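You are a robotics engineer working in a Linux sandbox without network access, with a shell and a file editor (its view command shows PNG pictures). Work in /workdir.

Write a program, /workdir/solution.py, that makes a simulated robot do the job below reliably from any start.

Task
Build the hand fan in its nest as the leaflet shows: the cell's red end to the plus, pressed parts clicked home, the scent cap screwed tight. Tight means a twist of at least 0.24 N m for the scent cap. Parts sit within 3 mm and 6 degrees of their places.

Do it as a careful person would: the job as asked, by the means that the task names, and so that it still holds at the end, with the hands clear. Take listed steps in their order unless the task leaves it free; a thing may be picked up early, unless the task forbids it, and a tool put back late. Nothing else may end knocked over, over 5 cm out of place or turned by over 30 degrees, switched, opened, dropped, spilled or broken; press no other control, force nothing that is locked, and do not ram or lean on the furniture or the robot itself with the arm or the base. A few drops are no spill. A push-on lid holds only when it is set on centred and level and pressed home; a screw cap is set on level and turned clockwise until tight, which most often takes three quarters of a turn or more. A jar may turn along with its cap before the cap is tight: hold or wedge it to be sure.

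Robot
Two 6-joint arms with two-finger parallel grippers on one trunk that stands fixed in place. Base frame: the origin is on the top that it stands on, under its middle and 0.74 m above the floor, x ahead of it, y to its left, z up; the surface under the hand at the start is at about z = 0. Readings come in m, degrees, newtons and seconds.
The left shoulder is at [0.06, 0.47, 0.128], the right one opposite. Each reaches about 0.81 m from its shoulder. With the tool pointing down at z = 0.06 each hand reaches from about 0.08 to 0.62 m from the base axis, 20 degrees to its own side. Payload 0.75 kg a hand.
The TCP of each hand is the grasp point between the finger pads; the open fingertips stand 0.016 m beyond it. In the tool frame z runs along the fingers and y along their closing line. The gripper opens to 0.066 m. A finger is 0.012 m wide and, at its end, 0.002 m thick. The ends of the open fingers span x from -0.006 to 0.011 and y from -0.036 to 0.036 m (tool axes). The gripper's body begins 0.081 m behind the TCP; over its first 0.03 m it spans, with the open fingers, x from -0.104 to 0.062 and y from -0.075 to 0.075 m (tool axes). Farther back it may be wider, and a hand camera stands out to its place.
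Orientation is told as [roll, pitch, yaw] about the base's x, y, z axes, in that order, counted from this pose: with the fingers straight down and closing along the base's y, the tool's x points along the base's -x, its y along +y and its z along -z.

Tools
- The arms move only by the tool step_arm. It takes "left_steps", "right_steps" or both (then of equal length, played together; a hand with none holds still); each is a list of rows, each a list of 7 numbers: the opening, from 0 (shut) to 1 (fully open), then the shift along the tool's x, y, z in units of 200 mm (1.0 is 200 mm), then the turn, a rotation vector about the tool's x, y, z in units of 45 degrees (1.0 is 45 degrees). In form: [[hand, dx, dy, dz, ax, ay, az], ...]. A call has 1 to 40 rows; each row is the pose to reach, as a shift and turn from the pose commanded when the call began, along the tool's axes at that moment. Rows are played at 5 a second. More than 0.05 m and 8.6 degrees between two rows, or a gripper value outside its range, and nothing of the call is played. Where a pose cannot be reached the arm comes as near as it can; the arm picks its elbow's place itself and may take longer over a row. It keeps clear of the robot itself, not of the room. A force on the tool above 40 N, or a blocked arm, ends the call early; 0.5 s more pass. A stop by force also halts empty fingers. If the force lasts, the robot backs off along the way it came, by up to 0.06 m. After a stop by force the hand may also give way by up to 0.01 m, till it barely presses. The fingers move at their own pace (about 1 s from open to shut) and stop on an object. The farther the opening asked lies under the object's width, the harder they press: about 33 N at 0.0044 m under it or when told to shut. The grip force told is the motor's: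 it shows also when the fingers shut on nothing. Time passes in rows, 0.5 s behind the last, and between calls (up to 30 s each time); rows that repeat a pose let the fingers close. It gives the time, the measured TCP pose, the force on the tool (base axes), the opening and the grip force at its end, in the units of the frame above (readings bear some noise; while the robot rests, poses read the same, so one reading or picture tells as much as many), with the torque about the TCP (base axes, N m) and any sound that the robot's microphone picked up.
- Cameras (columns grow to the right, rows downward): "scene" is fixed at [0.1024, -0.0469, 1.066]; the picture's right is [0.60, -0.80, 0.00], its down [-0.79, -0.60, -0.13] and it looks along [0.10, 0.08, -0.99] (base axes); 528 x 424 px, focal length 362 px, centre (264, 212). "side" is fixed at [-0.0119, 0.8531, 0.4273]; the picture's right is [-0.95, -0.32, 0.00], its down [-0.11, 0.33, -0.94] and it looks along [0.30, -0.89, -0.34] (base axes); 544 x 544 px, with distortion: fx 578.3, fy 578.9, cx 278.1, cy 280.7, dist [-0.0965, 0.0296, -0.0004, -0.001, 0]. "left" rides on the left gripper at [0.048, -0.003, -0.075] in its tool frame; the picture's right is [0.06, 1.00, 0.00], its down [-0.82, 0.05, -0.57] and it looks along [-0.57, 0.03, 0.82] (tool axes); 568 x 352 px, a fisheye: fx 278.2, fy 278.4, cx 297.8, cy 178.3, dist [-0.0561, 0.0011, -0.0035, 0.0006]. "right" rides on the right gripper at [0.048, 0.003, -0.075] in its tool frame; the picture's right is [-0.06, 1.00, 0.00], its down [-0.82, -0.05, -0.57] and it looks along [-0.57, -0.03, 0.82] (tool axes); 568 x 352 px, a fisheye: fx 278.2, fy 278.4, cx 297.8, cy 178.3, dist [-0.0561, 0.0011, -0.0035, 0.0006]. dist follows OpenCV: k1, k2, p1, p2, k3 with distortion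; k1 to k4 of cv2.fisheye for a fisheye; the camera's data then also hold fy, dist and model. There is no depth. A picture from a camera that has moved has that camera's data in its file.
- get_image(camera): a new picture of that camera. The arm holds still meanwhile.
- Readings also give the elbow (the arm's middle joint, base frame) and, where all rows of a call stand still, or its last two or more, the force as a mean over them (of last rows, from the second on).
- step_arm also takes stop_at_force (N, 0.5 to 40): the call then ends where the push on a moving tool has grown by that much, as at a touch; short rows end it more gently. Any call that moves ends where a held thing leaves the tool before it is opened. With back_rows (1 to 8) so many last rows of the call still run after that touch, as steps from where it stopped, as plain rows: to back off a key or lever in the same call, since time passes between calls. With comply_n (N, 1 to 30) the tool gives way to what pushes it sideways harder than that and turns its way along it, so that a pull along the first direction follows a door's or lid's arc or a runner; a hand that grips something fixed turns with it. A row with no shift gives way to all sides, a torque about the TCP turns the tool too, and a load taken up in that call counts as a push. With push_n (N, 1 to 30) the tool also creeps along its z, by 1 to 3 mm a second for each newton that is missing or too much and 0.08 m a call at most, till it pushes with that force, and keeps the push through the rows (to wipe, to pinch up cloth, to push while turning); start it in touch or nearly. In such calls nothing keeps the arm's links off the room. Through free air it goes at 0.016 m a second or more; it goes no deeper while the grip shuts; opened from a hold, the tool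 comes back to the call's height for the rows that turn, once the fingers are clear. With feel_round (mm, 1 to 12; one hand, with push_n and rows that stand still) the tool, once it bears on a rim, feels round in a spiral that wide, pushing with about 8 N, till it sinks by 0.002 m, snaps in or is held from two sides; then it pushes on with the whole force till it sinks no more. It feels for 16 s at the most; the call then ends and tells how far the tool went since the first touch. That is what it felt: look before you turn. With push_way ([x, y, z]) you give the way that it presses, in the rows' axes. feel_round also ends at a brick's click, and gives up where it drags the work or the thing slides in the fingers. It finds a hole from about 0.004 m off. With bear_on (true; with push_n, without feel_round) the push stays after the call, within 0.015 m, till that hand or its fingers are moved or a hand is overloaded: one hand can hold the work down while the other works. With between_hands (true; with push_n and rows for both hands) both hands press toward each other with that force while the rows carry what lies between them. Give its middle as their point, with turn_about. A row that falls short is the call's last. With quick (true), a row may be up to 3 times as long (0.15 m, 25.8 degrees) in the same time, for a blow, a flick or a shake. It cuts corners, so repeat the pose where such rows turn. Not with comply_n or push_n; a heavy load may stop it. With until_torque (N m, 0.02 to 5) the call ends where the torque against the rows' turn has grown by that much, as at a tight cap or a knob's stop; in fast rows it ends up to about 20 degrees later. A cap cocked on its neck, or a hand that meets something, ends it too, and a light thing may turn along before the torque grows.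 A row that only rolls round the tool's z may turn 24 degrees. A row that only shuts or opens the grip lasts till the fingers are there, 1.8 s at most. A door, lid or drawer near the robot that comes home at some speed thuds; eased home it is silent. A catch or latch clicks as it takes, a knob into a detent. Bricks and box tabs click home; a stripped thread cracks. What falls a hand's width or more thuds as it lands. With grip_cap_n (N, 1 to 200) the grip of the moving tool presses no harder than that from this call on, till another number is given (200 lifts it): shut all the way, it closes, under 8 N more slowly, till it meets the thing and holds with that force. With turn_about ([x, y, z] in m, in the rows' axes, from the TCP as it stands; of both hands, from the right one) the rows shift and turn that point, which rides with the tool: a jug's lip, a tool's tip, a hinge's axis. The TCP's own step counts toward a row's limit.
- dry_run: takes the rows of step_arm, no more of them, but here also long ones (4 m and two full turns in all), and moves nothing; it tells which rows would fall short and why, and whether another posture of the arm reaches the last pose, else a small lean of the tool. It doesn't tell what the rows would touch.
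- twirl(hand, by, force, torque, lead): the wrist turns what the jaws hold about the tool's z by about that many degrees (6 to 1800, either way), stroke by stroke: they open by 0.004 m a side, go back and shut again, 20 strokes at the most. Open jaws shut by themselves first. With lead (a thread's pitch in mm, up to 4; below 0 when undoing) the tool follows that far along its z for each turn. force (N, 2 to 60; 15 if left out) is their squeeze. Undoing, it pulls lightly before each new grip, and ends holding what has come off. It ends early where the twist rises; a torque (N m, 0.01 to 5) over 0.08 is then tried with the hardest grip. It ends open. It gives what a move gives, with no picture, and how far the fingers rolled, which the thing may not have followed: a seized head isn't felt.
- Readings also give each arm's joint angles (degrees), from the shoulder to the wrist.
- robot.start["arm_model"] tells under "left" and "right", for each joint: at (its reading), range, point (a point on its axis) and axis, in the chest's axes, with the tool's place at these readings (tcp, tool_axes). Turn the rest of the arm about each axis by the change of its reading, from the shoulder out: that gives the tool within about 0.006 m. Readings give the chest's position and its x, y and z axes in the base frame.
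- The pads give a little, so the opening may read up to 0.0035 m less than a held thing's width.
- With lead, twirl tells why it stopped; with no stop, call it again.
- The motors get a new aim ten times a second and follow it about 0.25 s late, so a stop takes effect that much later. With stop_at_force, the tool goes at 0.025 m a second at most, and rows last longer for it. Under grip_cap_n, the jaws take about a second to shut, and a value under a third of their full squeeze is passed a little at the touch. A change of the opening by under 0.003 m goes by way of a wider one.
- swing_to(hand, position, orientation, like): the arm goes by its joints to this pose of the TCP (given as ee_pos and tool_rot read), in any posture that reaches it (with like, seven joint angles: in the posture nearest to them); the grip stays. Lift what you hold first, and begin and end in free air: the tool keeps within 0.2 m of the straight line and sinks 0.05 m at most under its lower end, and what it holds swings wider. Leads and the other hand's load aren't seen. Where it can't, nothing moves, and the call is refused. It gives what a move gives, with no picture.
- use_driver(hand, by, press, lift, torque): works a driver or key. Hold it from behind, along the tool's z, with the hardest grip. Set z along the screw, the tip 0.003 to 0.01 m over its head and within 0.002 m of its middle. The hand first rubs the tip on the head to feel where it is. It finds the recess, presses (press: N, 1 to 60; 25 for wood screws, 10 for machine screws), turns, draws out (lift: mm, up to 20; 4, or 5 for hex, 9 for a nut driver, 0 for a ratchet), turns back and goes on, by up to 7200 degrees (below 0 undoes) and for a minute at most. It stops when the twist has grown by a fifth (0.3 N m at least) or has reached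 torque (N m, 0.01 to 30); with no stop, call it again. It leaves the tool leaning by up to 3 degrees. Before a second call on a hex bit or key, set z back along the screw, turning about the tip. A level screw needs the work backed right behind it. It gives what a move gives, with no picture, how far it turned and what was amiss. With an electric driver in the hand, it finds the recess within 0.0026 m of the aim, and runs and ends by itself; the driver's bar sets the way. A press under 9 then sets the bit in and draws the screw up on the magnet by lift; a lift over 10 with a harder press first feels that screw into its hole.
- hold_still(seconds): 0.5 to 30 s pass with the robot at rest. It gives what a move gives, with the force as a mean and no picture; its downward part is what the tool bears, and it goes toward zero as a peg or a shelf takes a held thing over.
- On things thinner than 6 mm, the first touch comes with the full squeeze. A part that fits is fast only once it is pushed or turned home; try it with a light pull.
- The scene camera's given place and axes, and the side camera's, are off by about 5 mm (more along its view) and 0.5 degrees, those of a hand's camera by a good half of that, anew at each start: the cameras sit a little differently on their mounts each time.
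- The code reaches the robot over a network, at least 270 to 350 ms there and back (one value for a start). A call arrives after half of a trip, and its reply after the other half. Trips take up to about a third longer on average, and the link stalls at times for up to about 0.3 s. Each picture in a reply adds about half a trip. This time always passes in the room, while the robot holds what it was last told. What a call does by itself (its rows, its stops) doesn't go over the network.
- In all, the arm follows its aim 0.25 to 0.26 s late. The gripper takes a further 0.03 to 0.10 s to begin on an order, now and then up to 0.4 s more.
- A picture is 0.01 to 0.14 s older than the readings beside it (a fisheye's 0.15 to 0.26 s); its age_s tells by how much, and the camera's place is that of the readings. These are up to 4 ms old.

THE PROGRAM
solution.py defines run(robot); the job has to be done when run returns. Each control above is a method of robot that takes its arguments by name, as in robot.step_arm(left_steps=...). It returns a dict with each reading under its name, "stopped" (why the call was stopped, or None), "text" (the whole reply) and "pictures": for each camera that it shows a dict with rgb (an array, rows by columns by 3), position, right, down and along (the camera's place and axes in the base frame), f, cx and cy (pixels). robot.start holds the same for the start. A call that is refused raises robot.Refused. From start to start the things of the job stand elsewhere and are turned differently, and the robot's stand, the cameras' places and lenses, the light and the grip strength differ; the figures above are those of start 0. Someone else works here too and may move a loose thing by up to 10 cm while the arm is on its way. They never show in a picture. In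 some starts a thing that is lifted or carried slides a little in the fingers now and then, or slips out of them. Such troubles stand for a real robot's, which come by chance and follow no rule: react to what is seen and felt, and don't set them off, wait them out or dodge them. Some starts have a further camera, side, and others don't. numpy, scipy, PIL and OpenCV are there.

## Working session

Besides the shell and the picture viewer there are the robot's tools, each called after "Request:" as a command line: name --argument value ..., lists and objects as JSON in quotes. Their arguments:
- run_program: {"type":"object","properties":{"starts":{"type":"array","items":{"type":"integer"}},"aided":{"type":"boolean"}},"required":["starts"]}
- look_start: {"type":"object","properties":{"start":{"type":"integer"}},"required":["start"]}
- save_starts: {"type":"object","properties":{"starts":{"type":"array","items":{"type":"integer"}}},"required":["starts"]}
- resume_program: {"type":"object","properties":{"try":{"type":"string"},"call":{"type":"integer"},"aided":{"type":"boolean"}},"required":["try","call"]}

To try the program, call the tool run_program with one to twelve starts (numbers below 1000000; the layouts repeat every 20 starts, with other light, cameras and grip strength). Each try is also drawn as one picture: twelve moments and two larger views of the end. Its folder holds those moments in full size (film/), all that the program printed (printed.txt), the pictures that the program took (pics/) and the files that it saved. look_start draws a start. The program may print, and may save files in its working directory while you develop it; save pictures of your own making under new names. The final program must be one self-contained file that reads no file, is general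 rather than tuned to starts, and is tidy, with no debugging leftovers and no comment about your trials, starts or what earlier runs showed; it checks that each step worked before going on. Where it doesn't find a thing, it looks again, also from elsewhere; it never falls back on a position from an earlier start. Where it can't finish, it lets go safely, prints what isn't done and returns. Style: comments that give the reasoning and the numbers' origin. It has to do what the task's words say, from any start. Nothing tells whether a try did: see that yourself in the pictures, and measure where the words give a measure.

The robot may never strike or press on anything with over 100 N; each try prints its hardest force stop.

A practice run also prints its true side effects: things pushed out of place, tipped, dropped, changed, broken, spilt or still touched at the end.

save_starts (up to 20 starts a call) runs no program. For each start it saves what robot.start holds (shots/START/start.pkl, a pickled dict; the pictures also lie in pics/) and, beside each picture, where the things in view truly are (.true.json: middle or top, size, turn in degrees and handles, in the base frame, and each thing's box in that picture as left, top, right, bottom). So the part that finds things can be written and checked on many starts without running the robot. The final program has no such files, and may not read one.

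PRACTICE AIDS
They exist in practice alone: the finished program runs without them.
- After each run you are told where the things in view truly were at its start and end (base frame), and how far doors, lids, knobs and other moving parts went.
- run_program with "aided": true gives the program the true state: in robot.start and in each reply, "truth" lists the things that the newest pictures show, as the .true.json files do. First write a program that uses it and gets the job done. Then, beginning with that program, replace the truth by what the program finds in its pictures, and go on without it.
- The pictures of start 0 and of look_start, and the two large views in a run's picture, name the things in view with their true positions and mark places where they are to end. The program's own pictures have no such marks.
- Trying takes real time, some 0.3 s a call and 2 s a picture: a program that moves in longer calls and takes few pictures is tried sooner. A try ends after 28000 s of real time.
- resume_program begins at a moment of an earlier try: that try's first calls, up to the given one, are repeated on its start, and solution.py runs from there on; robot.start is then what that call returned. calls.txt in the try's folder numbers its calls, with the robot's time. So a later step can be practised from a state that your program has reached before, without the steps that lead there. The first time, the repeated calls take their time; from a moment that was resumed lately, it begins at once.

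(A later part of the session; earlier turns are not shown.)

```bash
cd /workdir; cat src/60_site.py src/65_survey.py
```

```text
# --------------------------------------------------------------------------------------
# The site: what stands where, and how the arms' readings err.
# --------------------------------------------------------------------------------------

PLATE_TOP = 10.0  # the shell's head lies on the nest's plate
STAND = Shape().tube(0, 52, 0, 40).tube(0, 25, 0, 900)  # the robot's own pole


class Site:
    def __init__(self, robot):
        self.clicks = []
        self.arms = [Arm(robot, side, self.clicks) for side in ("left", "right")]
        self.parts = parts_of_the_fan()
        self.nest = None
        self.fixtures = [(STAND, np.eye(4))]  # what is neither a part nor the nest
        self.sightings = []  # of the nest: (arm, joint angles, Fit in the camera's frame)
        self.surveys = 0
        self.upset = False     # whether a step has broken off, and the hands are to recover
        self.in_doubt = False  # whether something may have moved since the last survey

    def work(self):
        """The nest with the parts that are in it, in the shell's frame."""
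        shape = Shape().add(nest_shape(), level(z=-9.0), edges=not self.parts[0].fitted)
        for part in self.parts:
            if part.fitted:
                shape.add(part.shape, part.seat, edges=part.looks <= 1)
        return shape

    def work_place(self):
        return self.nest @ level(z=PLATE_TOP)

    def obstacles(self, without=None):
        loose = [(part.shape, part.place) for part in self.parts
                 if part.place is not None and part is not without]
        work = [] if self.nest is None else [(self.work(), self.work_place())]
        return loose + work + self.fixtures

    def calibrate(self):
        """Find the joints' zero errors with which the nest stands still and lies level."""
        noise = spread(0.7, 0.7, 0.25, 0.25)  # what zero errors alone do not explain

        def errors(x):
            zeros = {"left": x[:6], "right": x[6:12]}
            rows = [x[:12] / (2.5 * DEG)]
            for arm, q, fit in self.sightings:
                seen = arm.chain.forward(q + zeros[arm.side]) @ arm.mount @ fit.place
                error = to_twist(inverse(level(x[12], x[13], PLATE_TOP, x[14])) @ seen)
                rows.append(np.linalg.solve(np.linalg.cholesky(fit.covariance + noise), error))
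            return np.concatenate(rows)

        start = np.r_[self.arms[0].zero_error, self.arms[1].zero_error,
                      self.nest[:2, 3], yaw_of(self.nest)]
        result = least_squares(errors, start, x_scale=[DEG] * 12 + [3, 3, DEG],
                               loss="soft_l1", f_scale=2, max_nfev=12)
        self.arms[0].zero_error, self.arms[1].zero_error = result.x[:6], result.x[6:12]
        self.nest = level(*result.x[12:14], 0, result.x[14])


def clearance(points, obstacles):
    """The least distance from the points to the obstacles, counted up to 40 mm."""
    least = 40.0
    for shape, place in obstacles:
        local = apply(inverse(place), points)
        low, high = shape.bounds()
        local = local[((local > low - least) & (local < high + least)).all(1)]
        if len(local):
            least = min(least, shape.distance(local).min())
    return least


def body_room(tool, obstacles):
    points = apply(tool, HAND_BODY)
    return min(clearance(points, obstacles), points[:, 2].min())


def find(view, shape, expected, covariance, reach=0.0, yaws=(0.0,), heights=(0.0,), screens=()):
    """The best fit of a shape near its expected pose in the base frame."""
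    back = inverse(view.camera)
    prior, screens = back @ expected, [(other, back @ place) for other, place in screens]
    fits = [view.refine(shape, prior, prior, covariance, screens)]
    for z in heights if reach else ():
        for start in view.search(shape, prior @ level(z=z), reach, yaws, screens):
            fits.append(view.refine(shape, start, start @ level(z=-z), covariance, screens))
    return max(fits, key=lambda fit: fit.support)


# --------------------------------------------------------------------------------------
# Ways through free air.
# --------------------------------------------------------------------------------------

CARRY_HEIGHT = 50.0  # nothing that lies loose on the bench is taller than 34 mm


def crossing(arm, q, goal, q_goal):
    """Joint angles along a straight line on which a held part stays level; None if out of reach."""
    start = arm.tool(q)
    turn = goal[:3, :3] @ start[:3, :3].T
    rough = (q_goal - q)[[0, 5]] @ np.sign(arm.chain.axes[[0, 5], 2])
    yaw = rough + wrapped(yaw_of(turn) - rough)
    rest = vector_of(rotation_of([0, 0, -yaw]) @ turn)
    shift = goal[:3, 3] - start[:3, 3]
    count = int(max(np.linalg.norm(shift) / 30, abs(yaw) / (7 * DEG),
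                    np.linalg.norm(rest) / (5 * DEG))) + 1
    path = [q]
    for part in np.arange(1, count + 1) / count:
        rotation = rotation_of([0, 0, yaw * part]) @ rotation_of(rest * part) @ start[:3, :3]
        q = arm.reach(pose(rotation, start[:3, 3] + shift * part), path[-1])
        if q is None:
            return None
        path.append(q)
    return path[1:] if np.abs(path[-1] - q_goal).max() < DEG else None


def route(arm, goal, obstacles):
    """Up, across and down to `goal`, as low as keeps 12 mm clear of everything."""
    points, start, q_goal = hand_points(arm), arm.tool(), arm.posture(goal)
    if q_goal is None:
        raise Interrupted("a pose is out of reach")

    def raised(place, height):
        return shifted(place, z=max(0, height - apply(place, points)[:, 2].min()))

    def drawn(place, anchor, distance):
        way = (anchor - place[:3, 3])[:2]
        return shifted(place, *unit(way) * min(distance, np.linalg.norm(way) / 2))

    # Nearer to the shoulder the arm can go higher; amid its half of the bench it has most room.
    detours = [(arm.chain.shoulder, 0)] + [(anchor, distance) for distance in (60, 140) for anchor
                                           in (arm.chain.shoulder, (300, 200 * arm.sign, 0))]
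    for detour, height in itertools.product(detours, CARRY_HEIGHT + np.arange(5) * 20):
        first, last = raised(start, height), raised(goal, height)
        path = [arm.q]
        stops = [first, drawn(first, *detour), drawn(last, *detour), last, goal]
        for index, stop in enumerate(stops):
            q = arm.posture(stop) if index >= 2 else arm.reach(stop, path[-1])
            leg = None if q is None else crossing(arm, path[-1], stop, q)
            if leg is None or (0 < index < 4 and min(
                    clearance(apply(arm.tool(step), points), obstacles) for step in leg) < 12):
                break
            path += [step for step in leg if np.abs(step - path[-1]).max() > 1e-4]
        else:
            return path[1:] or path
    raise Interrupted("there is no free way for the hand")


def strain(arm, goal):
    """How awkward a pose is, with room to rise above it: 0 when easy, inf when out of reach."""
    q = arm.posture(shifted(goal, z=70))
    if q is None or arm.posture(goal) is None:
        return np.inf
    bend, roll = q[2] / DEG, abs(q[5]) / DEG
    # A stretched arm moves in jerks; a folded one brings the wrist close to its own base.
    if not 25 < bend < 150:
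        return np.inf
    return max(0, (55 - bend) / 15) ** 2 + max(0, (bend - 130) / 15) ** 2 + (roll / 150) ** 4


def travel(site, arm, goal):
    arm.follow(route(arm, goal, site.obstacles()))


def parking_place(arm):
    return pose(pointing(0, 0), (250, 440 * arm.sign, 200))


def park(site, arm):
    if np.linalg.norm(arm.miss(parking_place(arm))) > 30:
        travel(site, arm, parking_place(arm))


def aimed(arm, target, yaw, lean, distance):
    """The tool pose from which the camera has `target` in the middle of its picture."""
    rotation = pointing(yaw, lean)
    return pose(rotation, target - rotation @ apply(arm.mount, (0, 0, distance)))


def sight_nest(site, arm):
    """Look at the nest from several sides; the differences show the joints' zero errors."""
    middle, count = apply(site.nest, (-50, 0, 10)), 0
    out = np.arctan2(*(middle - arm.chain.shoulder)[1::-1])
    for turn, distance in ((0, 230), (-55, 170), (55, 170), (0, 150), (-30, 200), (30, 200)):
        goals = [aimed(arm, middle, out + turn * DEG, lean * DEG, distance + back)
                 for back in (0, 50, 100) for lean in (-15, 0, 15, 25)]
        goals = [goal for goal in goals if strain(arm, shifted(goal, z=-40)) < 2
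                 and apply(goal, FINGERTIP)[2] > 60
                 and clearance(apply(goal, hand_points(arm)), site.obstacles()) > 25]
        if not goals or count == 4:
            continue
        travel(site, arm, goals[0])
        # Until the first sighting, the camera may be some centimetres from where it is read.
        search = (14,) if count else (40, np.radians([-5, 0, 5]), (-16, -8, 0, 8, 16))
        view = look(arm)
        fit = find(view, site.work(), site.work_place(), spread(10, 8, 3, 3), *search)
        note("nest", arm, view, site.work(), fit, site.work_place())
        if fit.support > 0.55:
            site.sightings.append((arm, arm.q.copy(), fit))
            site.calibrate()
            count += 1
    log("  zero", np.degrees(arm.zero_error), site.nest[:2, 3])
    if count < 2:
        raise Interrupted(f"the {arm.side} hand's camera does not make out the nest")


# --------------------------------------------------------------------------------------
# The survey: a map of the bench from the hand cameras, and what lies where on it.
# --------------------------------------------------------------------------------------

class Map:
    """The bench from above, 2.5 mm to a cell, each cell mostly from the camera nearest to it."""

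    CORNER, SIZE, CELL = np.array([-20.0, -700.0]), (320, 540), 2.5

    def __init__(self, views):
        self.views = views
        self.points = np.dstack([*(np.indices(self.SIZE) * self.CELL + self.CORNER[:, None, None]),
                                 np.full(self.SIZE, 10.0)]).astype(np.float32)
        total, weights = 0, 1e-12
        for view in views:
            points = np.float32(apply(inverse(view.camera), self.points))
            inward = np.minimum(cv2.distanceTransform(view.usable, cv2.DIST_L2, 3), 12)
            weight = (sample(inward, view.lens.project(points)) * (points[..., 2] > 0)
                      * (300 / np.linalg.norm(points, axis=2)) ** 12)
            total, weights = total + view.tints(points) * weight[..., None], weights + weight
        self.tints = np.float32(total / weights[..., None])
        # The mat's own sheen takes it up to 0.7 of the straight way to grey.
        red, blue = self.tints[..., 0] / GREY[0], self.tints[..., 1] / GREY[1]
        self.unknown = (red > 0.7) | (np.abs(blue - red) > 0.45)

    def explain(self, shape, place):
        """Strike a thing that has been found off the map."""
        gap = shape.distance(apply(inverse(place), self.points[self.unknown]) * (1, 1, 0.8))
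        self.unknown[self.unknown] = gap > 3

    def matches(self, shape, like, yaws, count):
        """The (merit, pose) pairs at which a shape covers most likeness with bare mat around it."""
        half = int(np.linalg.norm(np.abs(shape.bounds()).max(0)[:2]) / self.CELL) + 6
        x, y = (np.indices((2 * half + 1,) * 2).reshape(2, -1) - half) * self.CELL
        gap = np.min([shape.distance(np.c_[x, y, 0 * x + z]) for z in (1, 5, 10, 16)], 0)
        gap = np.float32(gap.reshape(2 * half + 1, -1))
        merits = []
        for yaw in yaws:
            turned = cv2.warpAffine(gap, cv2.getRotationMatrix2D((half, half), yaw / DEG, 1),
                                    gap.shape, borderValue=99)
            inside, around = (cv2.filter2D(np.float32(layer), -1, np.float32(zone / zone.sum()))
                              for layer, zone in ((like, turned <= 0),
                                                  (self.unknown, (turned > 4) & (turned < 11))))
            merits.append(inside - around)
        merit, best = np.max(merits, 0), np.argmax(merits, 0)
        peaks = np.argwhere((merit >= cv2.dilate(merit, np.ones((11, 11)))) & (merit > 0.1))
        peaks = sorted(map(tuple, peaks), key=lambda cell: -merit[cell])[:count]
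        return [(merit[cell], level(*self.points[cell][:2], 0, yaws[best[cell]])) for cell in peaks]

    def likeness(self, tint):
        like = np.zeros(self.SIZE)
        like[self.unknown] = likeness(self.tints[self.unknown], tint)
        return like

    def views_of(self, shape, place):
        """The two views that show most of a shape from nearest by."""
        def worth(view):
            points = apply(inverse(view.camera) @ place, shape.edges[:, :3])
            return view.shows(points).mean() ** 2 / np.linalg.norm(points.mean(0))
        return sorted(self.views, key=worth, reverse=True)[:2]


def likeness(tints, tint):
    """From 0 to 1, how well tints match a part's; a sheen may wash out half of its colour."""
    washed = np.r_[np.add(tint[:2], GREY) / 2, tint[2]]
    return np.max([np.exp(-0.5 * (((tints - shade) / (0.14, 0.14, 0.4)) ** 2).sum(-1))
                   for shade in np.linspace(tint, washed, 3)], 0)


class Clutter:
    """Whatever else is on the mat, taken to be 30 mm tall. It serves as a Shape for clearance."""

    def __init__(self, bench):
        # What sticks out by under 10 mm is the parallax of something known.
        taken = cv2.morphologyEx(np.uint8(bench.unknown), cv2.MORPH_OPEN, np.ones((5, 5)))
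        self.gap = np.minimum(cv2.distanceTransform(1 - taken, cv2.DIST_L2, 5) * Map.CELL, 99)

    def bounds(self):
        return np.r_[Map.CORNER, 0], np.r_[Map.CORNER + np.multiply(Map.SIZE, Map.CELL), 30]

    def distance(self, points):
        cells = (points[:, 1::-1] - Map.CORNER[::-1]) / Map.CELL
        return np.hypot(sample(self.gap, cells), np.maximum(points[:, 2] - 30, 0))


def turned_right(part, sightings):
    """Of the turns that give a part the same outline, the one that its mark bears out.

    `sightings` are (view, the part's pose in that view's frame).
    """
    if part.mark is None:
        return np.eye(4)
    spot, weights = part.mark
    patch = spot + 1.5 * np.array([(0, 0, 0), (1, 0, 0), (-1, 0, 0), (0, 1, 0), (0, -1, 0)])

    def evidence(yaw):
        values = []
        for view, place in sightings:
            place = place @ level(yaw=yaw)
            seen = view.shows(apply(place, patch)) & ~part.shape.hides(patch, inverse(place)[:3, 3])
            values += list(view.tints(apply(place, patch))[seen] @ weights)
        return np.mean(values or [0])
    log("      mark", part.name, np.array([evidence(yaw) for yaw in part.grip_yaws]))
    return level(yaw=max(part.grip_yaws, key=evidence))


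def identify(bench, part):
    """Where a part lies: the match on the map that its edges in the pictures bear out best."""
    # Much else on the bench is grey, so a grey part has to fit better than a coloured one.
    best = 0.75 + 0.5 * likeness(np.r_[GREY, part.tint[2]], part.tint), None
    for merit, place in bench.matches(part.shape, bench.likeness(part.tint), part.yaws(10), 5):
        if merit + 1 < best[0]:
            break
        views = bench.views_of(part.shape, place)
        place = place @ turned_right(part, [(view, inverse(view.camera) @ place) for view in views])
        yaws = np.radians([-12, -6, -3, 0, 3, 6, 12] if part.looks else [0])
        fits = [find(view, part.shape, place, spread(5, 3, 1, 5), 9 + part.radius / 12, yaws)
                for view in views]
        view, fit = max(zip(views, fits), key=lambda pair: pair[1].support)
        log("     ", part.name, "merit %.2f" % merit, place[:2, 3], np.array([f.support for f in fits]))
        if merit + fit.support > best[0] and fit.support > 0.4:
            seen = view.camera @ fit.place
            turn = turned_right(part, [(view, fit.place) for view, fit in zip(views, fits)])
            best = merit + fit.support, level(*seen[:2, 3], 0, yaw_of(seen)) @ turn
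    return best[1]


def locate_nest(bench):
    """The nest's pose, from pictures whose cameras may yet be some degrees off; or None."""
    shape, yaws = nest_shape(), np.radians([-12, -8, -4, 0, 4, 8, 12])
    for _, place in bench.matches(shape, bench.likeness(GREY + (0.65,)), yaws * 2, 6):
        for view in bench.views_of(shape, place):
            fit = find(view, shape, place, spread(10, 10, 3, 3), 40, yaws, (-16, 0, 16))
            log("      nest", place[:2, 3], fit.support, fit.count)
            if fit.support > 0.6 and fit.count > 150:
                seen = view.camera @ fit.place
                return level(*seen[:2, 3], 0, yaw_of(seen))
    return None


def tall_things(bench, nest):
    """The leaflet, as the widest straight foot behind the nest, and the wall behind the bench."""
    ahead = bench.points[..., 0] - nest[0, 3]
    wall = bench.unknown[:, np.abs(bench.points[0, :, 1]) < 450].mean(1) > 0.9
    wall = bench.points[wall & (ahead[:, 0] > 150), 0, 0].min(initial=1000)
    foot = bench.matches(Shape().box(0, 16, -212, 212, 0, 20),
                         bench.unknown & (ahead > 0) & (bench.points[..., 0] < wall - 40)
                         & (np.abs(bench.points[..., 1] - nest[1, 3]) < 400),
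                         np.radians(np.arange(-12, 12.1, 1.5)), 1)
    return [(leaflet_shape(), place) for _, place in foot] + [
        (Shape().box(wall, wall + 200, -900, 900, 0, 900), np.eye(4))]


# The tool's x, y and lean for a hand's pictures: from 215 mm up they cover its half of the bench.
SURVEY = ((220, 330, -24), (180, 130, -15), (300, 110, -10), (350, 120, 8),
          (390, 380, 20), (370, 390, 2), (320, 370, -12))


def survey(site):
    """Pictures of the whole bench as (arm, joint angles, view), each time from other places."""
    shift = ((0, 0, 0), (-30, 45, 0), (0, -35, -25))[site.surveys % 3]
    site.surveys += 1
    shots = []
    for arm in site.arms:
        park(site, arm)
    for arm in site.arms:
        arm.opening = FULL_OPENING
        for x, y, lean in SURVEY:
            place = np.add((x, y, 215), shift) * (1, arm.sign, 1)
            travel(site, arm, pose(pointing(0, lean * DEG), place))
            shots.append((arm, arm.q.copy(), look(arm)))
            note("survey", arm, shots[-1][2], None, None, None)
        park(site, arm)
    return shots


def take_stock(site, shots):
    """Note where the loose parts and everything else lie."""
    for arm, q, view in shots:
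        view.camera = arm.tool(q) @ arm.mount  # with the joints' zero errors as now known
    bench = Map([view for _, _, view in shots])
    bench.explain(site.work(), site.work_place())
    tall = tall_things(bench, site.nest)
    for part in site.parts:
        if not part.fitted:
            # One that sits askew on the work is not on the map; one that is missed may still be there.
            found = identify(bench, part) if part.place is None or part.place[2, 3] < 8 else None
            if found is not None and (part.place is None or apart(found, part.place) > 8):
                part.place = found  # otherwise a close-up may already have told its place better
            log("   found", part.name, None if part.place is None else (part.place[:2, 3], round(yaw_of(part.place) / DEG)))
            if part.place is not None:
                bench.explain(part.shape, part.place)
    site.fixtures = [(STAND, np.eye(4)), (Clutter(bench), np.eye(4))] + tall
    site.in_doubt = False


def set_up(site):
    """Find the nest, calibrate both arms on it, and find the parts."""
    for arm in site.arms:
        if not arm.in_step:
            arm.swing(arm.posture(parking_place(arm)))
        park(site, arm)
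        calibrate_camera(arm)
        arm.zero_error = np.zeros(6)
    shots = survey(site)
    bench = Map([view for _, _, view in shots])
    site.nest, site.sightings = locate_nest(bench), []
    if site.nest is None:
        raise Interrupted("it is not to be seen")
    site.fixtures = [(STAND, np.eye(4))] + tall_things(bench, site.nest)
    for arm in site.arms:
        sight_nest(site, arm)
        park(site, arm)
    take_stock(site, shots)
    return True
```

```bash
cd /workdir; cat src/20_shape.py src/30_vision.py; cat tmp/sum.py
```

```text
# --------------------------------------------------------------------------------------
# Shapes: the edges by which a thing is measured, and the solids that hide edges and
# that the hand must keep clear of.
# --------------------------------------------------------------------------------------

BRIM = 2  # sign of a top face's edge: brighter than the wall under it, where that is seen


class Shape:
    """Edges carry a sign: +1 where the face on their left is the brighter, 0 if unknown."""

    def __init__(self):
        self.edges = np.zeros((0, 7))  # point, direction, sign
        self.drums = []                # (frame, radius, z0, z1): outlines depend on the view
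        self.solids = []               # (frame, kind, sizes)
        self.box_of = (0,)             # number of solids, and their bounds

    def curve(self, points, sign=0):
        points = np.asarray(points, float)
        middles = (points[1:] + points[:-1]) / 2
        rows = np.c_[middles, unit(np.diff(points, axis=0)), np.full(len(middles), sign)]
        self.edges = np.vstack([self.edges, rows])
        return self

    def line(self, a, b, sign=0, step=2.0):
        count = int(np.linalg.norm(np.subtract(b, a)) / step + 1.37)
        return self.curve(np.linspace(a, b, count + 1), sign)

    def oblong(self, x0, x1, y0, y1, z, sign=0, step=2.0):
        corners = [(x0, y0, z), (x1, y0, z), (x1, y1, z), (x0, y1, z)]
        for a, b in zip(corners, corners[1:] + corners[:1]):
            self.line(a, b, sign, step)
        return self

    def ring(self, radius, z, sign=0, at=(0, 0), step=2.0, arc=(0, 360)):
        count = max(8, int(radius * (arc[1] - arc[0]) * DEG / step + 0.37))
        angles = (arc[0] + (arc[1] - arc[0]) * (np.arange(count) + 0.5) / count) * DEG
        c, s, zero = np.cos(angles), np.sin(angles), np.zeros(count)
        rows = np.c_[at[0] + radius * c, at[1] + radius * s, zero + z, -s, c, zero, zero + sign]
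        self.edges = np.vstack([self.edges, rows])
        return self

    def box(self, x0, x1, y0, y1, z0, z1):
        low, high = np.minimum((x0, y0, z0), (x1, y1, z1)), np.maximum((x0, y0, z0), (x1, y1, z1))
        self.solids.append((np.eye(4), "box", (low, high)))
        return self

    def tube(self, inner, outer, z0, z1, at=(0, 0), outline=False):
        self.solids.append((level(*at), "tube", (inner, outer, z0, z1)))
        if outline:
            self.drums.append((level(*at), outer, z0, z1))
        return self

    def lattice(self, outer, z0, z1):
        """Blades or spokes: they take up room but hide little."""
        self.solids.append((np.eye(4), "lattice", (0, outer, z0, z1)))
        return self

    def add(self, other, place=np.eye(4), edges=True):
        if edges:
            e = other.edges
            moved = np.c_[apply(place, e[:, :3]), e[:, 3:6] @ place[:3, :3].T, e[:, 6]]
            self.edges = np.vstack([self.edges, moved])
            self.drums += [(place @ frame, *rest) for frame, *rest in other.drums]
        self.solids += [(place @ frame, *rest) for frame, *rest in other.solids]
        return self

    def edges_from(self, eye):
        """All edges, with the two outlines of each drum as they appear from `eye`."""
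        rows = [self.edges.copy()]
        sign, view = rows[0][:, 6], eye - self.edges[:, :3]
        wall_seen = sign * (view[:, 0] * self.edges[:, 4] - view[:, 1] * self.edges[:, 3]) > 0
        sign[:] = np.where(np.abs(sign) == BRIM, np.sign(sign) * wall_seen, sign)
        for frame, radius, z0, z1 in self.drums:
            x, y, _ = apply(inverse(frame), eye)
            half = np.arccos(min(1.0, radius / max(np.hypot(x, y), 1e-6)))
            count = int((z1 - z0) / 1.5 + 1.37)
            heights = z0 + (z1 - z0) * (np.arange(count) + 0.5) / count
            for angle in np.arctan2(y, x) + np.array([half, -half]):
                points = np.c_[np.tile(radius * np.array([np.cos(angle), np.sin(angle)]),
                                       (count, 1)), heights]
                rows.append(np.c_[apply(frame, points), np.tile(frame[:3, 2], (count, 1)),
                                  np.zeros(count)])
        return np.vstack(rows)

    def hides(self, points, eye):
        """Which points lie behind a solid. Solids are shrunk so as not to hide their own edges."""
        hidden, skin = np.zeros(len(points), bool), 0.25
        for frame, kind, sizes in self.solids:
            if kind == "lattice":
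                continue
            back = inverse(frame)
            start = apply(back, points)
            way = apply(back, eye) - start
            way[np.abs(way) < 1e-9] = 1e-9
            if kind == "box":
                a, b = (sizes[0] + skin - start) / way, (sizes[1] - skin - start) / way
                enter, leave = np.minimum(a, b).max(1), np.maximum(a, b).min(1)
                hidden |= np.maximum(enter, 0) < np.minimum(leave, 1)
                continue
            inner, outer, z0, z1 = sizes
            a, b = (z0 + skin - start[:, 2]) / way[:, 2], (z1 - skin - start[:, 2]) / way[:, 2]
            speed = (way[:, :2] ** 2).sum(1)
            nearest = -(start[:, :2] * way[:, :2]).sum(1) / speed
            miss = ((start[:, :2] + nearest[:, None] * way[:, :2]) ** 2).sum(1)
            chord = np.sqrt(np.maximum((outer - skin) ** 2 - miss, 0) / speed)
            enter = np.maximum.reduce([np.minimum(a, b), nearest - chord, 0 * a])
            leave = np.minimum.reduce([np.maximum(a, b), nearest + chord, 0 * a + 1])
            bore = np.sqrt(np.maximum((inner + skin * (inner > 0)) ** 2 - miss, 0) / speed)
            hidden |= (enter < leave) & ((enter < nearest - bore) | (leave > nearest + bore))
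        return hidden

    def bounds(self):
        """Opposite corners of a box around all solids."""
        if self.box_of[0] != len(self.solids):
            corners = []
            for frame, kind, sizes in self.solids:
                low, high = sizes if kind == "box" else ((-sizes[1], -sizes[1], sizes[2]),
                                                         (sizes[1], sizes[1], sizes[3]))
                corners += list(apply(frame, list(itertools.product(*zip(low, high)))))
            self.box_of = len(self.solids), np.min(corners, 0), np.max(corners, 0)
        return self.box_of[1:]

    def distance(self, points):
        """Distance from each point to the nearest solid; below 0 inside one."""
        least = np.full(len(points), np.inf)
        for frame, kind, sizes in self.solids:
            p = apply(inverse(frame), points)
            if kind == "box":
                out = np.maximum(sizes[0] - p, p - sizes[1])
            else:
                inner, outer, z0, z1 = sizes
                r = np.hypot(p[:, 0], p[:, 1])
                out = np.c_[np.maximum(r - outer, inner - r if inner else -np.inf),
                            np.maximum(z0 - p[:, 2], p[:, 2] - z1)]
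            least = np.minimum(least, np.linalg.norm(np.maximum(out, 0), axis=1)
                               + np.minimum(out.max(1), 0))
        return least


# --------------------------------------------------------------------------------------
# Pictures, and fitting a shape's edges to them.
# --------------------------------------------------------------------------------------

class Lens:
    """OpenCV's fisheye or radial model, as the picture's data name it."""

    def __init__(self, picture):
        self.focal = np.array([picture["f"], picture.get("fy", picture["f"])], float)
        self.centre = np.array([picture["cx"], picture["cy"]], float)
        self.fisheye = picture.get("model") == "fisheye"
        self.k = np.array(picture.get("dist", np.zeros(5)), float)

    def project(self, points):
        x, y, z, k = points[..., 0], points[..., 1], points[..., 2], self.k
        if self.fisheye:
            r = np.hypot(x, y) + 1e-9
            angle = np.minimum(np.arctan2(r, z), 1.5)
            a2 = angle * angle
            gain = angle * (1 + a2 * (k[0] + a2 * (k[1] + a2 * (k[2] + a2 * k[3])))) / r
        else:
            z = np.maximum(z, 1.0)
            r2 = np.minimum((x * x + y * y) / (z * z), 1.5)
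            gain = (1 + r2 * (k[0] + r2 * (k[1] + r2 * k[4]))) / z
        return np.stack([x * gain, y * gain], -1) * self.focal + self.centre


def sample(image, pixels, mode=cv2.INTER_LINEAR):
    """The image's values at an array of (column, row) places; 0 outside it."""
    flat = np.asarray(pixels, np.float32).reshape(-1, 2)
    padded = np.zeros((-(-max(len(flat), 1) // 1024) * 1024, 2), np.float32)
    padded[:len(flat)] = flat
    values = cv2.remap(image, padded.reshape(-1, 1024, 2), None, mode)
    return values.reshape((-1,) + image.shape[2:])[:len(flat)].reshape(
        pixels.shape[:-1] + image.shape[2:])


class Fit:
    """A pose found in a picture, its covariance, and how well the edges bear it out."""

    def __init__(self, place, covariance, support, count):
        self.place, self.covariance, self.support, self.count = place, covariance, support, count


class View:
    """One picture. Poses handed to its methods are those of a shape in the camera's frame."""

    def __init__(self, picture, camera):
        self.lens = Lens(picture)
        self.camera = camera  # the camera's pose in the base frame
        self.rgb = np.asarray(picture["rgb"])[..., :3]
        self.image = cv2.GaussianBlur(self.rgb.astype(np.float32), (0, 0), 0.6)
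        self.usable = np.zeros(self.rgb.shape[:2], np.uint8)
        self.usable[3:-3, 3:-3] = 1

    def shows(self, points):
        pixels = self.lens.project(points)
        return (sample(self.usable, pixels, cv2.INTER_NEAREST) > 0) & (points[..., 2] > 10)

    def tints(self, points):
        """Log red over green, blue over green, and green at some points, less the mat's own.

        The green mat fills most of any picture of the bench, and so cancels cast and brightness.
        """
        logs = np.log(self.image + 12)
        tints = np.dstack([logs[..., 0] - logs[..., 1], logs[..., 2] - logs[..., 1], logs[..., 1]])
        mat = (tints[..., 0] < -0.3) & (tints[..., 1] < 0) & (self.usable > 0)
        mat = np.median(tints[mat], 0) if mat.sum() > 500 else (-0.66, -0.26, 4.7)
        return sample(tints, self.lens.project(points)) - mat

    def visible_edges(self, shape, place, screens=()):
        """The shape's edges that neither it nor the (shape, pose) pairs in `screens` hide."""
        eye = inverse(place)[:3, 3]
        edges = shape.edges_from(eye)
        edges = edges[self.shows(apply(place, edges[:, :3]))]
        edges = edges[~shape.hides(edges[:, :3], eye)]
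        for other, other_place in screens:
            back = inverse(other_place)
            edges = edges[~other.hides(apply(back @ place, edges[:, :3]), back[:3, 3])]
        return edges

    def trace(self, edges, place):
        """Pixels of the edges, and unit normals that point to each edge's left face."""
        points = apply(place, edges[:, :3])
        pixels = self.lens.project(points)
        along = unit(self.lens.project(points + 0.1 * edges[:, 3:6] @ place[:3, :3].T) - pixels)
        return pixels, np.c_[along[:, 1], -along[:, 0]]

    def steps(self, pixels, normals, signs, reach):
        """Offset and height of the best colour step within `reach` px along each normal."""
        offsets = np.arange(-reach - 1, reach + 1.01, 0.5)
        line = pixels[:, None] + normals[:, None] * offsets[:, None]
        along = normals[:, None, ::-1] * (1.2, -1.2)
        profile = sum(sample(self.image, line + k * along) for k in (-1, 0, 1)) / 3
        slope = profile[:, 2:] - profile[:, :-2]
        height = np.linalg.norm(slope, axis=2) / np.sqrt(3)
        offsets, middle = offsets[2:-2], height[:, 1:-1]
        merit = np.sqrt(middle) * np.exp(-0.5 * (offsets / (0.7 * reach)) ** 2)
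        merit *= (middle >= height[:, 2:]) & (middle > height[:, :-2])
        merit *= slope[:, 1:-1].sum(2) * signs[:, None] >= 0
        best, rows = merit.argmax(1), np.arange(len(pixels))
        a, b, c = (height[rows, best + k] for k in range(3))
        peak = np.clip(0.25 * (a - c) / np.minimum(a - 2 * b + c, -1e-6), -0.25, 0.25)
        return offsets[best] + peak, np.where(merit.max(1) > 0, b, 0)

    def refine(self, shape, place, prior, covariance, screens=(), reaches=(5, 4, 3, 2, 2)):
        """Gauss-Newton fit of the edges from `place` on, held by a Gaussian prior."""
        stiffness = np.linalg.inv(covariance)
        edges = self.visible_edges(shape, place, screens)
        if len(edges) < 8:
            return Fit(prior, covariance, 0.0, len(edges))
        for reach in reaches:
            pixels, normals = self.trace(edges, place)
            offsets, heights = self.steps(pixels, normals, edges[:, 6], reach)
            found = pixels + normals * offsets[:, None]
            # Steps under 2.5 grey levels are grain; from 12 on a step counts in full.
            trust = np.clip((heights - 2.5) / 9.5, 0, 1)
            scale = max(0.4, reach / 5)
            for _ in range(3):
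                points = apply(place, edges[:, :3])
                pixels = self.lens.project(points)
                error = ((found - pixels) * normals).sum(1)
                slide = np.stack([((self.lens.project(points + 0.01 * axis) - pixels)
                                   * normals).sum(1) / 0.01 for axis in place[:3, :3].T], 1)
                jacobian = np.c_[slide, np.cross(edges[:, :3], slide)]
                # Neighbouring samples share their errors, hence twice the scale as deviation.
                weight = trust / (1 + (error / scale) ** 2) / (2 * scale) ** 2
                normal = jacobian.T @ (jacobian * weight[:, None]) + stiffness
                pull = jacobian.T @ (weight * error) - stiffness @ to_twist(inverse(prior) @ place)
                place = place @ from_twist(np.linalg.solve(normal, pull))
        # A few edges fit almost anywhere, so fewer than 25 cannot give full support.
        support = np.sum((np.abs(error) < 0.9) & (heights > 4)) / max(len(edges), 25)
        return Fit(place, np.linalg.inv(normal), support, len(edges))

    def search(self, shape, place, reach, yaws=(0.0,), screens=(), keep=3):
        """The level shifts (within `reach` mm) and turns of `place` that meet the most edges."""
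        blurred = cv2.GaussianBlur(self.image, (0, 0), 1.1)
        gradient = np.dstack([cv2.Sobel(blurred, cv2.CV_32F, 1, 0) / 8,
                              cv2.Sobel(blurred, cv2.CV_32F, 0, 1) / 8])
        pitch = 2.0 * np.linalg.norm(place[:3, 3]) / self.lens.focal[0]  # 2 px on the shape
        line = np.arange(-(reach // pitch), reach // pitch + 1) * pitch
        shifts = np.array([(x, y, 0) for x in line for y in line])
        results = []
        for yaw in yaws:
            turned = place @ level(yaw=yaw)
            edges = self.visible_edges(shape, turned, screens)
            if len(edges) < 8:
                continue
            edges = edges[::len(edges) // 120 + 1]
            _, normals = self.trace(edges, turned)
            pixels = self.lens.project(apply(turned, edges[:, :3])
                                       + (shifts @ place[:3, :3].T)[:, None])
            slope = (sample(gradient[..., :3].copy(), pixels) * normals[:, :1]
                     + sample(gradient[..., 3:].copy(), pixels) * normals[:, 1:])
            height = np.linalg.norm(slope, axis=2) * (slope.sum(2) * edges[:, 6] >= 0)
            merit = (height / (height + 10)).mean(1).reshape(len(line), -1).astype(np.float32)
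            peaks = np.flatnonzero(merit >= cv2.dilate(merit, np.ones((3, 3))))
            for index in peaks[np.argsort(-merit.flat[peaks])[:keep]]:
                results.append((merit.flat[index], place @ level(*shifts[index], yaw)))
        return [found for _, found in sorted(results, key=lambda r: -r[0])[:keep]]

import sys,glob,re
# compact summary: one line per part
for d in sorted(glob.glob('/workdir/runs/%s*'%sys.argv[1])):
    L=open(d+'/notes.txt').read().splitlines(); print('#####',d.split('/')[-1],L[-1][:9])
    cur=[];
    def flush():
        if not cur: return
        t='\n'.join(cur); head=cur[0][3:].split('[')[0]
        pecks=t.count('peck'); F=re.findall(r'press (\d+) \[([^\]]*)\]',t); snap="'snap'" in t
        sup=re.findall(r'v\d+ \w (.*?) sup (\S+)',t)
        seated=[l for l in cur if ' seated ' in l]
        print(f'{head:42}','pk',pecks,'F',F[-1][0] if F else '-','z',F[-1][1].split()[-1] if F else '-','S' if snap else ' ',' '.join(s[2:] if s[0]=='0' else '**' for n,s in sup),'|',re.sub(r'\s+',' ',seated[-1].split(' n ')[1]) if seated else '')
        for l in cur:
            if (l.startswith('!') and 'long cell' not in l) or 'stroke' in l or l.startswith('  end') or (l.startswith('   [') and ' None ' not in l): print('      ',l[:200])
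    for l in L:
        if l.startswith('##'): flush(); cur=[l]
        elif cur: cur.append(l)
    flush()
```

```bash
cd /workdir; grep -h '^!!' runs/0[234]*/notes.txt | sed -e 's/\[.*//' | sort | uniq -c | sort -rn | head -40; grep -l 'slipped out' runs/*/notes.txt; cat dev/exp_t.py; grep '== check' runs/043_start62/notes.txt; ls runs | wc -l
```

```text
      9 !! scent pad neither hand can reach it 
      9 !! front shell it is not to be seen 
      8 !! speed board neither hand can reach it 
      7 !! fitting the five-blade impeller the work is not as it should be 
      3 !! speed board the fingers did not close on it 
      2 !! speed wheel the hand does not get to it 
      2 !! motor it is no longer where it was 
      2 !! front shell stopped in row 1 (left hand): the held thing left the tool; the commanded pose is now the measured one 
      2 !! fitting the speed board it is not to be seen 
      2 !! fitting the speed board it is no longer where it was 
      2 !! fitting the five-blade impeller it is no longer where it was 
      1 !! tightening the scent cap it took a twist of only about 0.17 N m 
      1 !! tightening the hand does not get to the cap 
      1 !! speed board the hand does not get to it 
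      1 !! speed board it has turned in the fingers 
      1 !! short cell the hand does not get to it 
      1 !! scent pad the hand does not get to it 
      1 !! scent cap the work is not as it should be 
      1 !! scent cap the hand does not get to the cap 
      1 !! scent cap the hand does not get to it 
      1 !! scent cap stopped in row 8 (right hand): the force on the tool passed its limit at 55 N (the readings are from after the stop); the commanded pose is now the measured one 
      1 !! scent cap stopped in row 3 (right hand): the force on the tool passed its limit at 53 N (the readings are from after the stop); the commanded pose is now the measured one 
      1 !! scent cap stopped in row 3 (right hand): the force on the tool passed its limit at 49 N (the readings are from after the stop); the commanded pose is now the measured one 
      1 !! scent cap stopped in row 3 (right hand): the force on the tool passed its limit at 48 N (the readings are from after the stop); the commanded pose is now the measured one 
      1 !! scent cap stopped in row 3 (right hand): the force on the tool passed its limit at 47 N (the readings are from after the stop); the commanded pose is now the measured one 
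      1 !! scent cap stopped in row 3 (right hand): the force on the tool passed its limit at 43 N (the readings are from after the stop); the commanded pose is now the measured one 
      1 !! scent cap stopped in row 3 (right hand): the force on the tool passed its limit at 40 N (the readings are from after the stop); the commanded pose is now the measured one 
      1 !! scent cap stopped in row 2 (right hand): the force on the tool passed its limit at 46 N (the readings are from after the stop); the commanded pose is now the measured one 
      1 !! scent cap it is not home 
      1 !! power key it is no longer where it was 
      1 !! power key it has turned in the fingers 
      1 !! motor stopped in row 8 (left hand): the held thing left the tool; the commanded pose is now the measured one 
      1 !! handle cover the hand does not get to it 
      1 !! handle cover it has slid in the fingers 
      1 !! front shell it is no longer where it was 
      1 !! front shell it has turned in the fingers 
      1 !! fitting the speed board something is in the way on the bench 
      1 !! fitting the power key it is no longer where it was 
      1 !! fitting the handle cover something is in the way on the bench 
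      1 !! fitting the five-blade impeller the arm did not get where it was sent 
def main(robot):
    site,_=load(robot,'/workdir/runs/043_start62/state_done1.pkl')
    arm=site.arms[0]; arm.read(robot.start); arm.command=arm.q+arm.lead(arm.q,0); arm.bearing=np.zeros(6); arm.opening=30
    def th():
        arm.robot.get_image(camera='scene'); return [(t['name'][:2],(1000*np.array(t['centre'])).round().astype(int).tolist(),t['tilt']) for t in arm.robot.last if t['name'] in('motor','five-blade impeller','front shell')]
    g=shifted(arm.tool(),0.4,-0.8,-0.2); arm.settle(g,0.5,0.5); arm.jaws(0,grip_cap_n=25)
    def rolled(a):
        ax=g[:3,0]*(1,1,0); p=apply(g,FINGERTIP)-(0,0,10); R=rotation_of(unit(ax)*a*DEG)
        return pose(R,p-R@p)@g
    for a in (0,0.5,-0.5,1,-1,1.5,-1.5,2,-2,3,-3,4,-4,6,-6,8,-8):
        arm.slide(rolled(a),6); log('roll',a,-arm.miss(g),arm.force,arm.torque,arm.width,arm.clicks,th())
        if len(arm.clicks)>=2: break
    arm.slide(g,2); log('back',arm.clicks,th())
    for f in (4,8,12):
        arm.slide(shifted(g,z=-1),f); log(' press',f,-arm.miss(g),arm.force,arm.clicks,th())
    arm.slide(shifted(g,z=4),0); log('up',arm.clicks,th())
    arm.slide(shifted(g,z=12),0); log('up',arm.clicks,th())
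== checkpoint done-1 call 90
== checkpoint done0 call 165
== checkpoint done1 call 204
73
```

```bash
cd /workdir; awk '/^## five/{f=1} f{print} /checkpoint done2/{exit}' runs/043_start63/notes.txt | cut -c1-200 | head -40;  awk '/^## five/{f=1} f{print} /checkpoint done2/{exit}' runs/043_start77/notes.txt | cut -c1-200 | head -40; grep -B12 'in the way' runs/043_start63/notes.txt runs/043_start79/notes.txt | cut -c20-220
```

```text
## five-blade impeller left False lean 0 [170.   0.   0.]
  v42 l five-blade impeller sup 0.95 n 163 [ 1.49  1.67  2.02 -0.13 -0.15 -0.36] peller [341 178   8] y79 t0
  v43 l five-blade impeller sup 0.93 n 150 [ 0.06  0.04 -0.28  0.15  0.1  -0.02] peller [341 178   8] y79 t0
  miss [-0.92 -0.6  -0.21] width 22.2 22.7
  v44 l five-blade impeller held sup 0.93 n 100 [ 0.04 -0.39  0.11 -0.12 -0.06  0.02] peller [344 177  23] y79 t0
  down 2.1991139069255556
  plan 0.628353405405408 0.628353195353174
## five-blade impeller right True lean 10 [452.74 -58.85  39.5 ]
  v45 r five-blade impeller sup 0.94 n 162 [ 3.27 -2.97  0.6  -0.15 -0.01 -0.11] peller [169  -1   8] y50 t0
  v46 r five-blade impeller sup 0.93 n 153 [ 0.19 -0.02 -0.23 -0.09 -0.08 -0.18] peller [169  -1   8] y50 t0
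  miss [-0.75  0.58  0.35] width 22.4 22.0
  v47 r five-blade impeller held sup 0.93 n 96 [-0.05 -0.09  0.06  0.    0.06 -0.14] peller [169   1  27] y50 t0
  v48 r five-blade impeller held sup 0.86 n 97 [ 0.02 -0.   -0.    0.06 -0.04  0.04] peller [ 454 -156   61] y10 t0
  v49 r five-blade impeller held sup 0.90 n 97 [ 0.03  0.06 -0.09  0.06 -0.15 -0.12] peller [450 -57  59] y10 t0
  v50 r work sup 0.47 n 333 [ 0.05  0.63  1.09  0.39 -0.14  0.24]
  peck (0, 0) [ 0.12  0.06 13.16]
    F 0 [ 1.29  0.85 12.98] [10.1 10.9 -0.2] []
    F 2 [ 0.52 -0.21 10.07] [ 9.   9.5 -0.5] []
    F 2 [ 0.14 -0.    8.67] [0.4 0.6 6.9] []
    F 2 [-0.14 -0.04  8.15] [-4.2 -5.3  3.6] []
    F 4 [-0.08  0.23  3.24] [-5.7 -8.1  1.6] []
    press 4 [0.03 0.02 1.24] [ 2.8  2.2 10.5] []
    press 4 [0.04 0.1  1.14] [ 0.9 -0.9 10.8] []
    press 6 [0.06 0.14 0.95] [ 0.8  0.4 14.7] []
    press 8 [ 0.06 -0.15  0.55] [ 1.7  0.4 16. ] []
   [324] step_arm None ['heard: snap']
    press 10 [-0.3  -0.4  -0.45] [-7.9 -9.5 15.4] ['snap']
    press 10 [-0.45 -0.46 -0.67] [-3.4 -3.6 17.3] ['snap']
== checkpoint done2 call 328
## five-blade impeller left False lean 0 [170.   0.   0.]
  v42 l five-blade impeller sup 0.94 n 164 [-2.41 -1.64  2.75 -0.12  0.02 71.9 ] peller [318 227   8] y97 t0
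  v43 l five-blade impeller sup 0.93 n 153 [ 0.02  0.04 -0.39  0.25 -0.07 -0.12] peller [318 227   8] y97 t0
  miss [0.15 0.06 0.81] width 22.599999999999998 22.7
  v44 l five-blade impeller held sup 0.88 n 99 [-0.14  0.13 -0.18  0.    0.09 -0.02] peller [318 226  24] y97 t1
  down 2.7538489453937416
  plan 0.2695757250679473 0.26957171665990637
## five-blade impeller right True lean 0 [403.7  -59.67  39.5 ]
  v45 r five-blade impeller sup 0.93 n 160 [ 1.99 -3.85  1.27 -0.22 -0.16  0.52] peller [166  -3   8] y-22 t0
  v46 r five-blade impeller sup 0.90 n 151 [ 0.    0.25 -0.32 -0.05  0.   -0.12] peller [166  -3   8] y-22 t0
  miss [-0.46 -0.79  0.1 ] width 22.5 22.6
  v47 r five-blade impeller held sup 0.94 n 99 [-0.06 -0.07 -0.04 -0.02  0.26 -0.08] peller [166  -2  22] y-22 t0
  v48 r five-blade impeller held sup 0.80 n 99 [ 0.02 -0.02  0.26  0.16 -0.21  0.02] peller [ 401 -155   60] y-122 t0
  v49 r five-blade impeller held sup 0.90 n 99 [ 0.03  0.04 -0.28 -0.05  0.11  0.01] peller [401 -59  60] y-122 t0
  v50 r work sup 0.49 n 319 [-0.41  1.52  1.59 -0.16 -0.17  0.48]
  peck (0, 0) [-0.33  0.68 13.48]
    F 0 [-0.55 -0.27 12.76] [1.9 4.3 2.2] []
    F 0 [-0.43 -0.36 12.56] [-0.9 -0.7  1.1] []
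    F 2 [-0.99 -1.23  9.54] [-2.9 -2.1  1.7] []
    F 2 [-0.9  -1.05  8.73] [-7.5 -7.8  0.4] []
    F 2 [-0.94 -0.28  7.25] [1.8 1.3 2.5] []
    press 2 [-1.25 -0.6   4.55] [2.  1.6 2.4] []
    press 2 [-1.6  -0.67  2.14] [2.  1.3 2.8] []
    press 2 [-1.6  -0.67  2.14] [1.5 2.4 4.5] []
   [302] step_arm None ['heard: snap']
    press 4 [-1.19 -0.66  1.54] [-1.8 -0.6  4.6] ['snap']
    press 4 [-1.19 -0.66  1.44] [4.  4.8 8. ] ['snap']
== checkpoint done2 call 306
tes.txt-      scent cap merit 0.87 [ 460. -145.] [1. 1.]
tes.txt-   found scent cap (array([ 460.44, -144.8 ]), 0)
tes.txt-  plan 7.131590635664333 0.48088143788110427
tes.txt-!m speed board [529. 278.  14.] -> [540. 347.  14.] tilt 0
tes.txt-## speed board left False lean 0 [170.   0.   0.]
tes.txt-  v77 l speed board sup 0.76 n 279 [-1.81  2.11  1.16  0.42  0.14 -1.91]  board [540 347  14] y164 t0
tes.txt-      mark speed board [ 0.66 -0.68 -0.19 -0.33]
tes.txt-  v78 l speed board sup 0.73 n 302 [ 0.45  0.08 -0.21  0.01 -0.19 -0.05]  board [540 347  14] y164 t0
tes.txt-  miss [-1.62  0.69 -1.7 ] width 11.9 25.2
tes.txt-  v79 l speed board held sup 0.73 n 174 [-0.48  0.01  0.26  0.12  0.43  0.19]  board [540 347  28] y164 t1
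tes.txt-  down 7.809641324616884
tes.txt-      ~ 484 4 [-2.35 -1.5   1.98] [-3.1  4.7 11.4] [-0.2  -0.01  0.14  0.11 -0.31  0.11]
tes.txt:!! fitting the speed board something is in the way on the bench [' board [166  -1  14] y-91 t0'] [' board [166  -1  14] y-91 t0'] None

tes.txt-    press 8 [-0.34  0.54 -1.32] [ 2.1 -1.7  8.8] ['snap']
tes.txt-    press 8 [-0.32  0.54 -1.43] [ 0.7 -0.6 11.5] ['snap']
tes.txt-== checkpoint done5 call 392
tes.txt-  plan 6.547397927396439 0.10306532716937036
tes.txt-## handle cover right False lean 0 [350. -60.   0.]
tes.txt-  v70 r handle cover sup 0.97 n 143 [ 1.57 -0.77  1.    0.17 -0.21 -0.22]  cover [370 -22  10] y-61 t0
tes.txt-      mark handle cover [ 1.06 -0.43]
tes.txt-  v71 r handle cover sup 0.94 n 145 [-0.17  0.16 -0.24  0.05 -0.18  0.06]  cover [370 -22  10] y-61 t0
tes.txt-  miss [ 0.53  0.49 -0.18] width 40.800000000000004 25.6
tes.txt-  v72 r handle cover held sup 0.97 n 115 [-0.8   0.04  0.53 -0.01  0.15 -0.24]  cover [369 -23  25] y-62 t0
tes.txt-  down 5.695741477386843
tes.txt-      ~ 417 4 [-0.96  0.97  1.91] [-2.5 -1.2 11.7] [-0.01  0.   -0.02  0.1   0.14  0.21]
tes.txt:!! fitting the handle cover something is in the way on the bench [' cover [347 -61  10] y179 t0'] [' cover [347 -61  10] y179 t0'] None
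```

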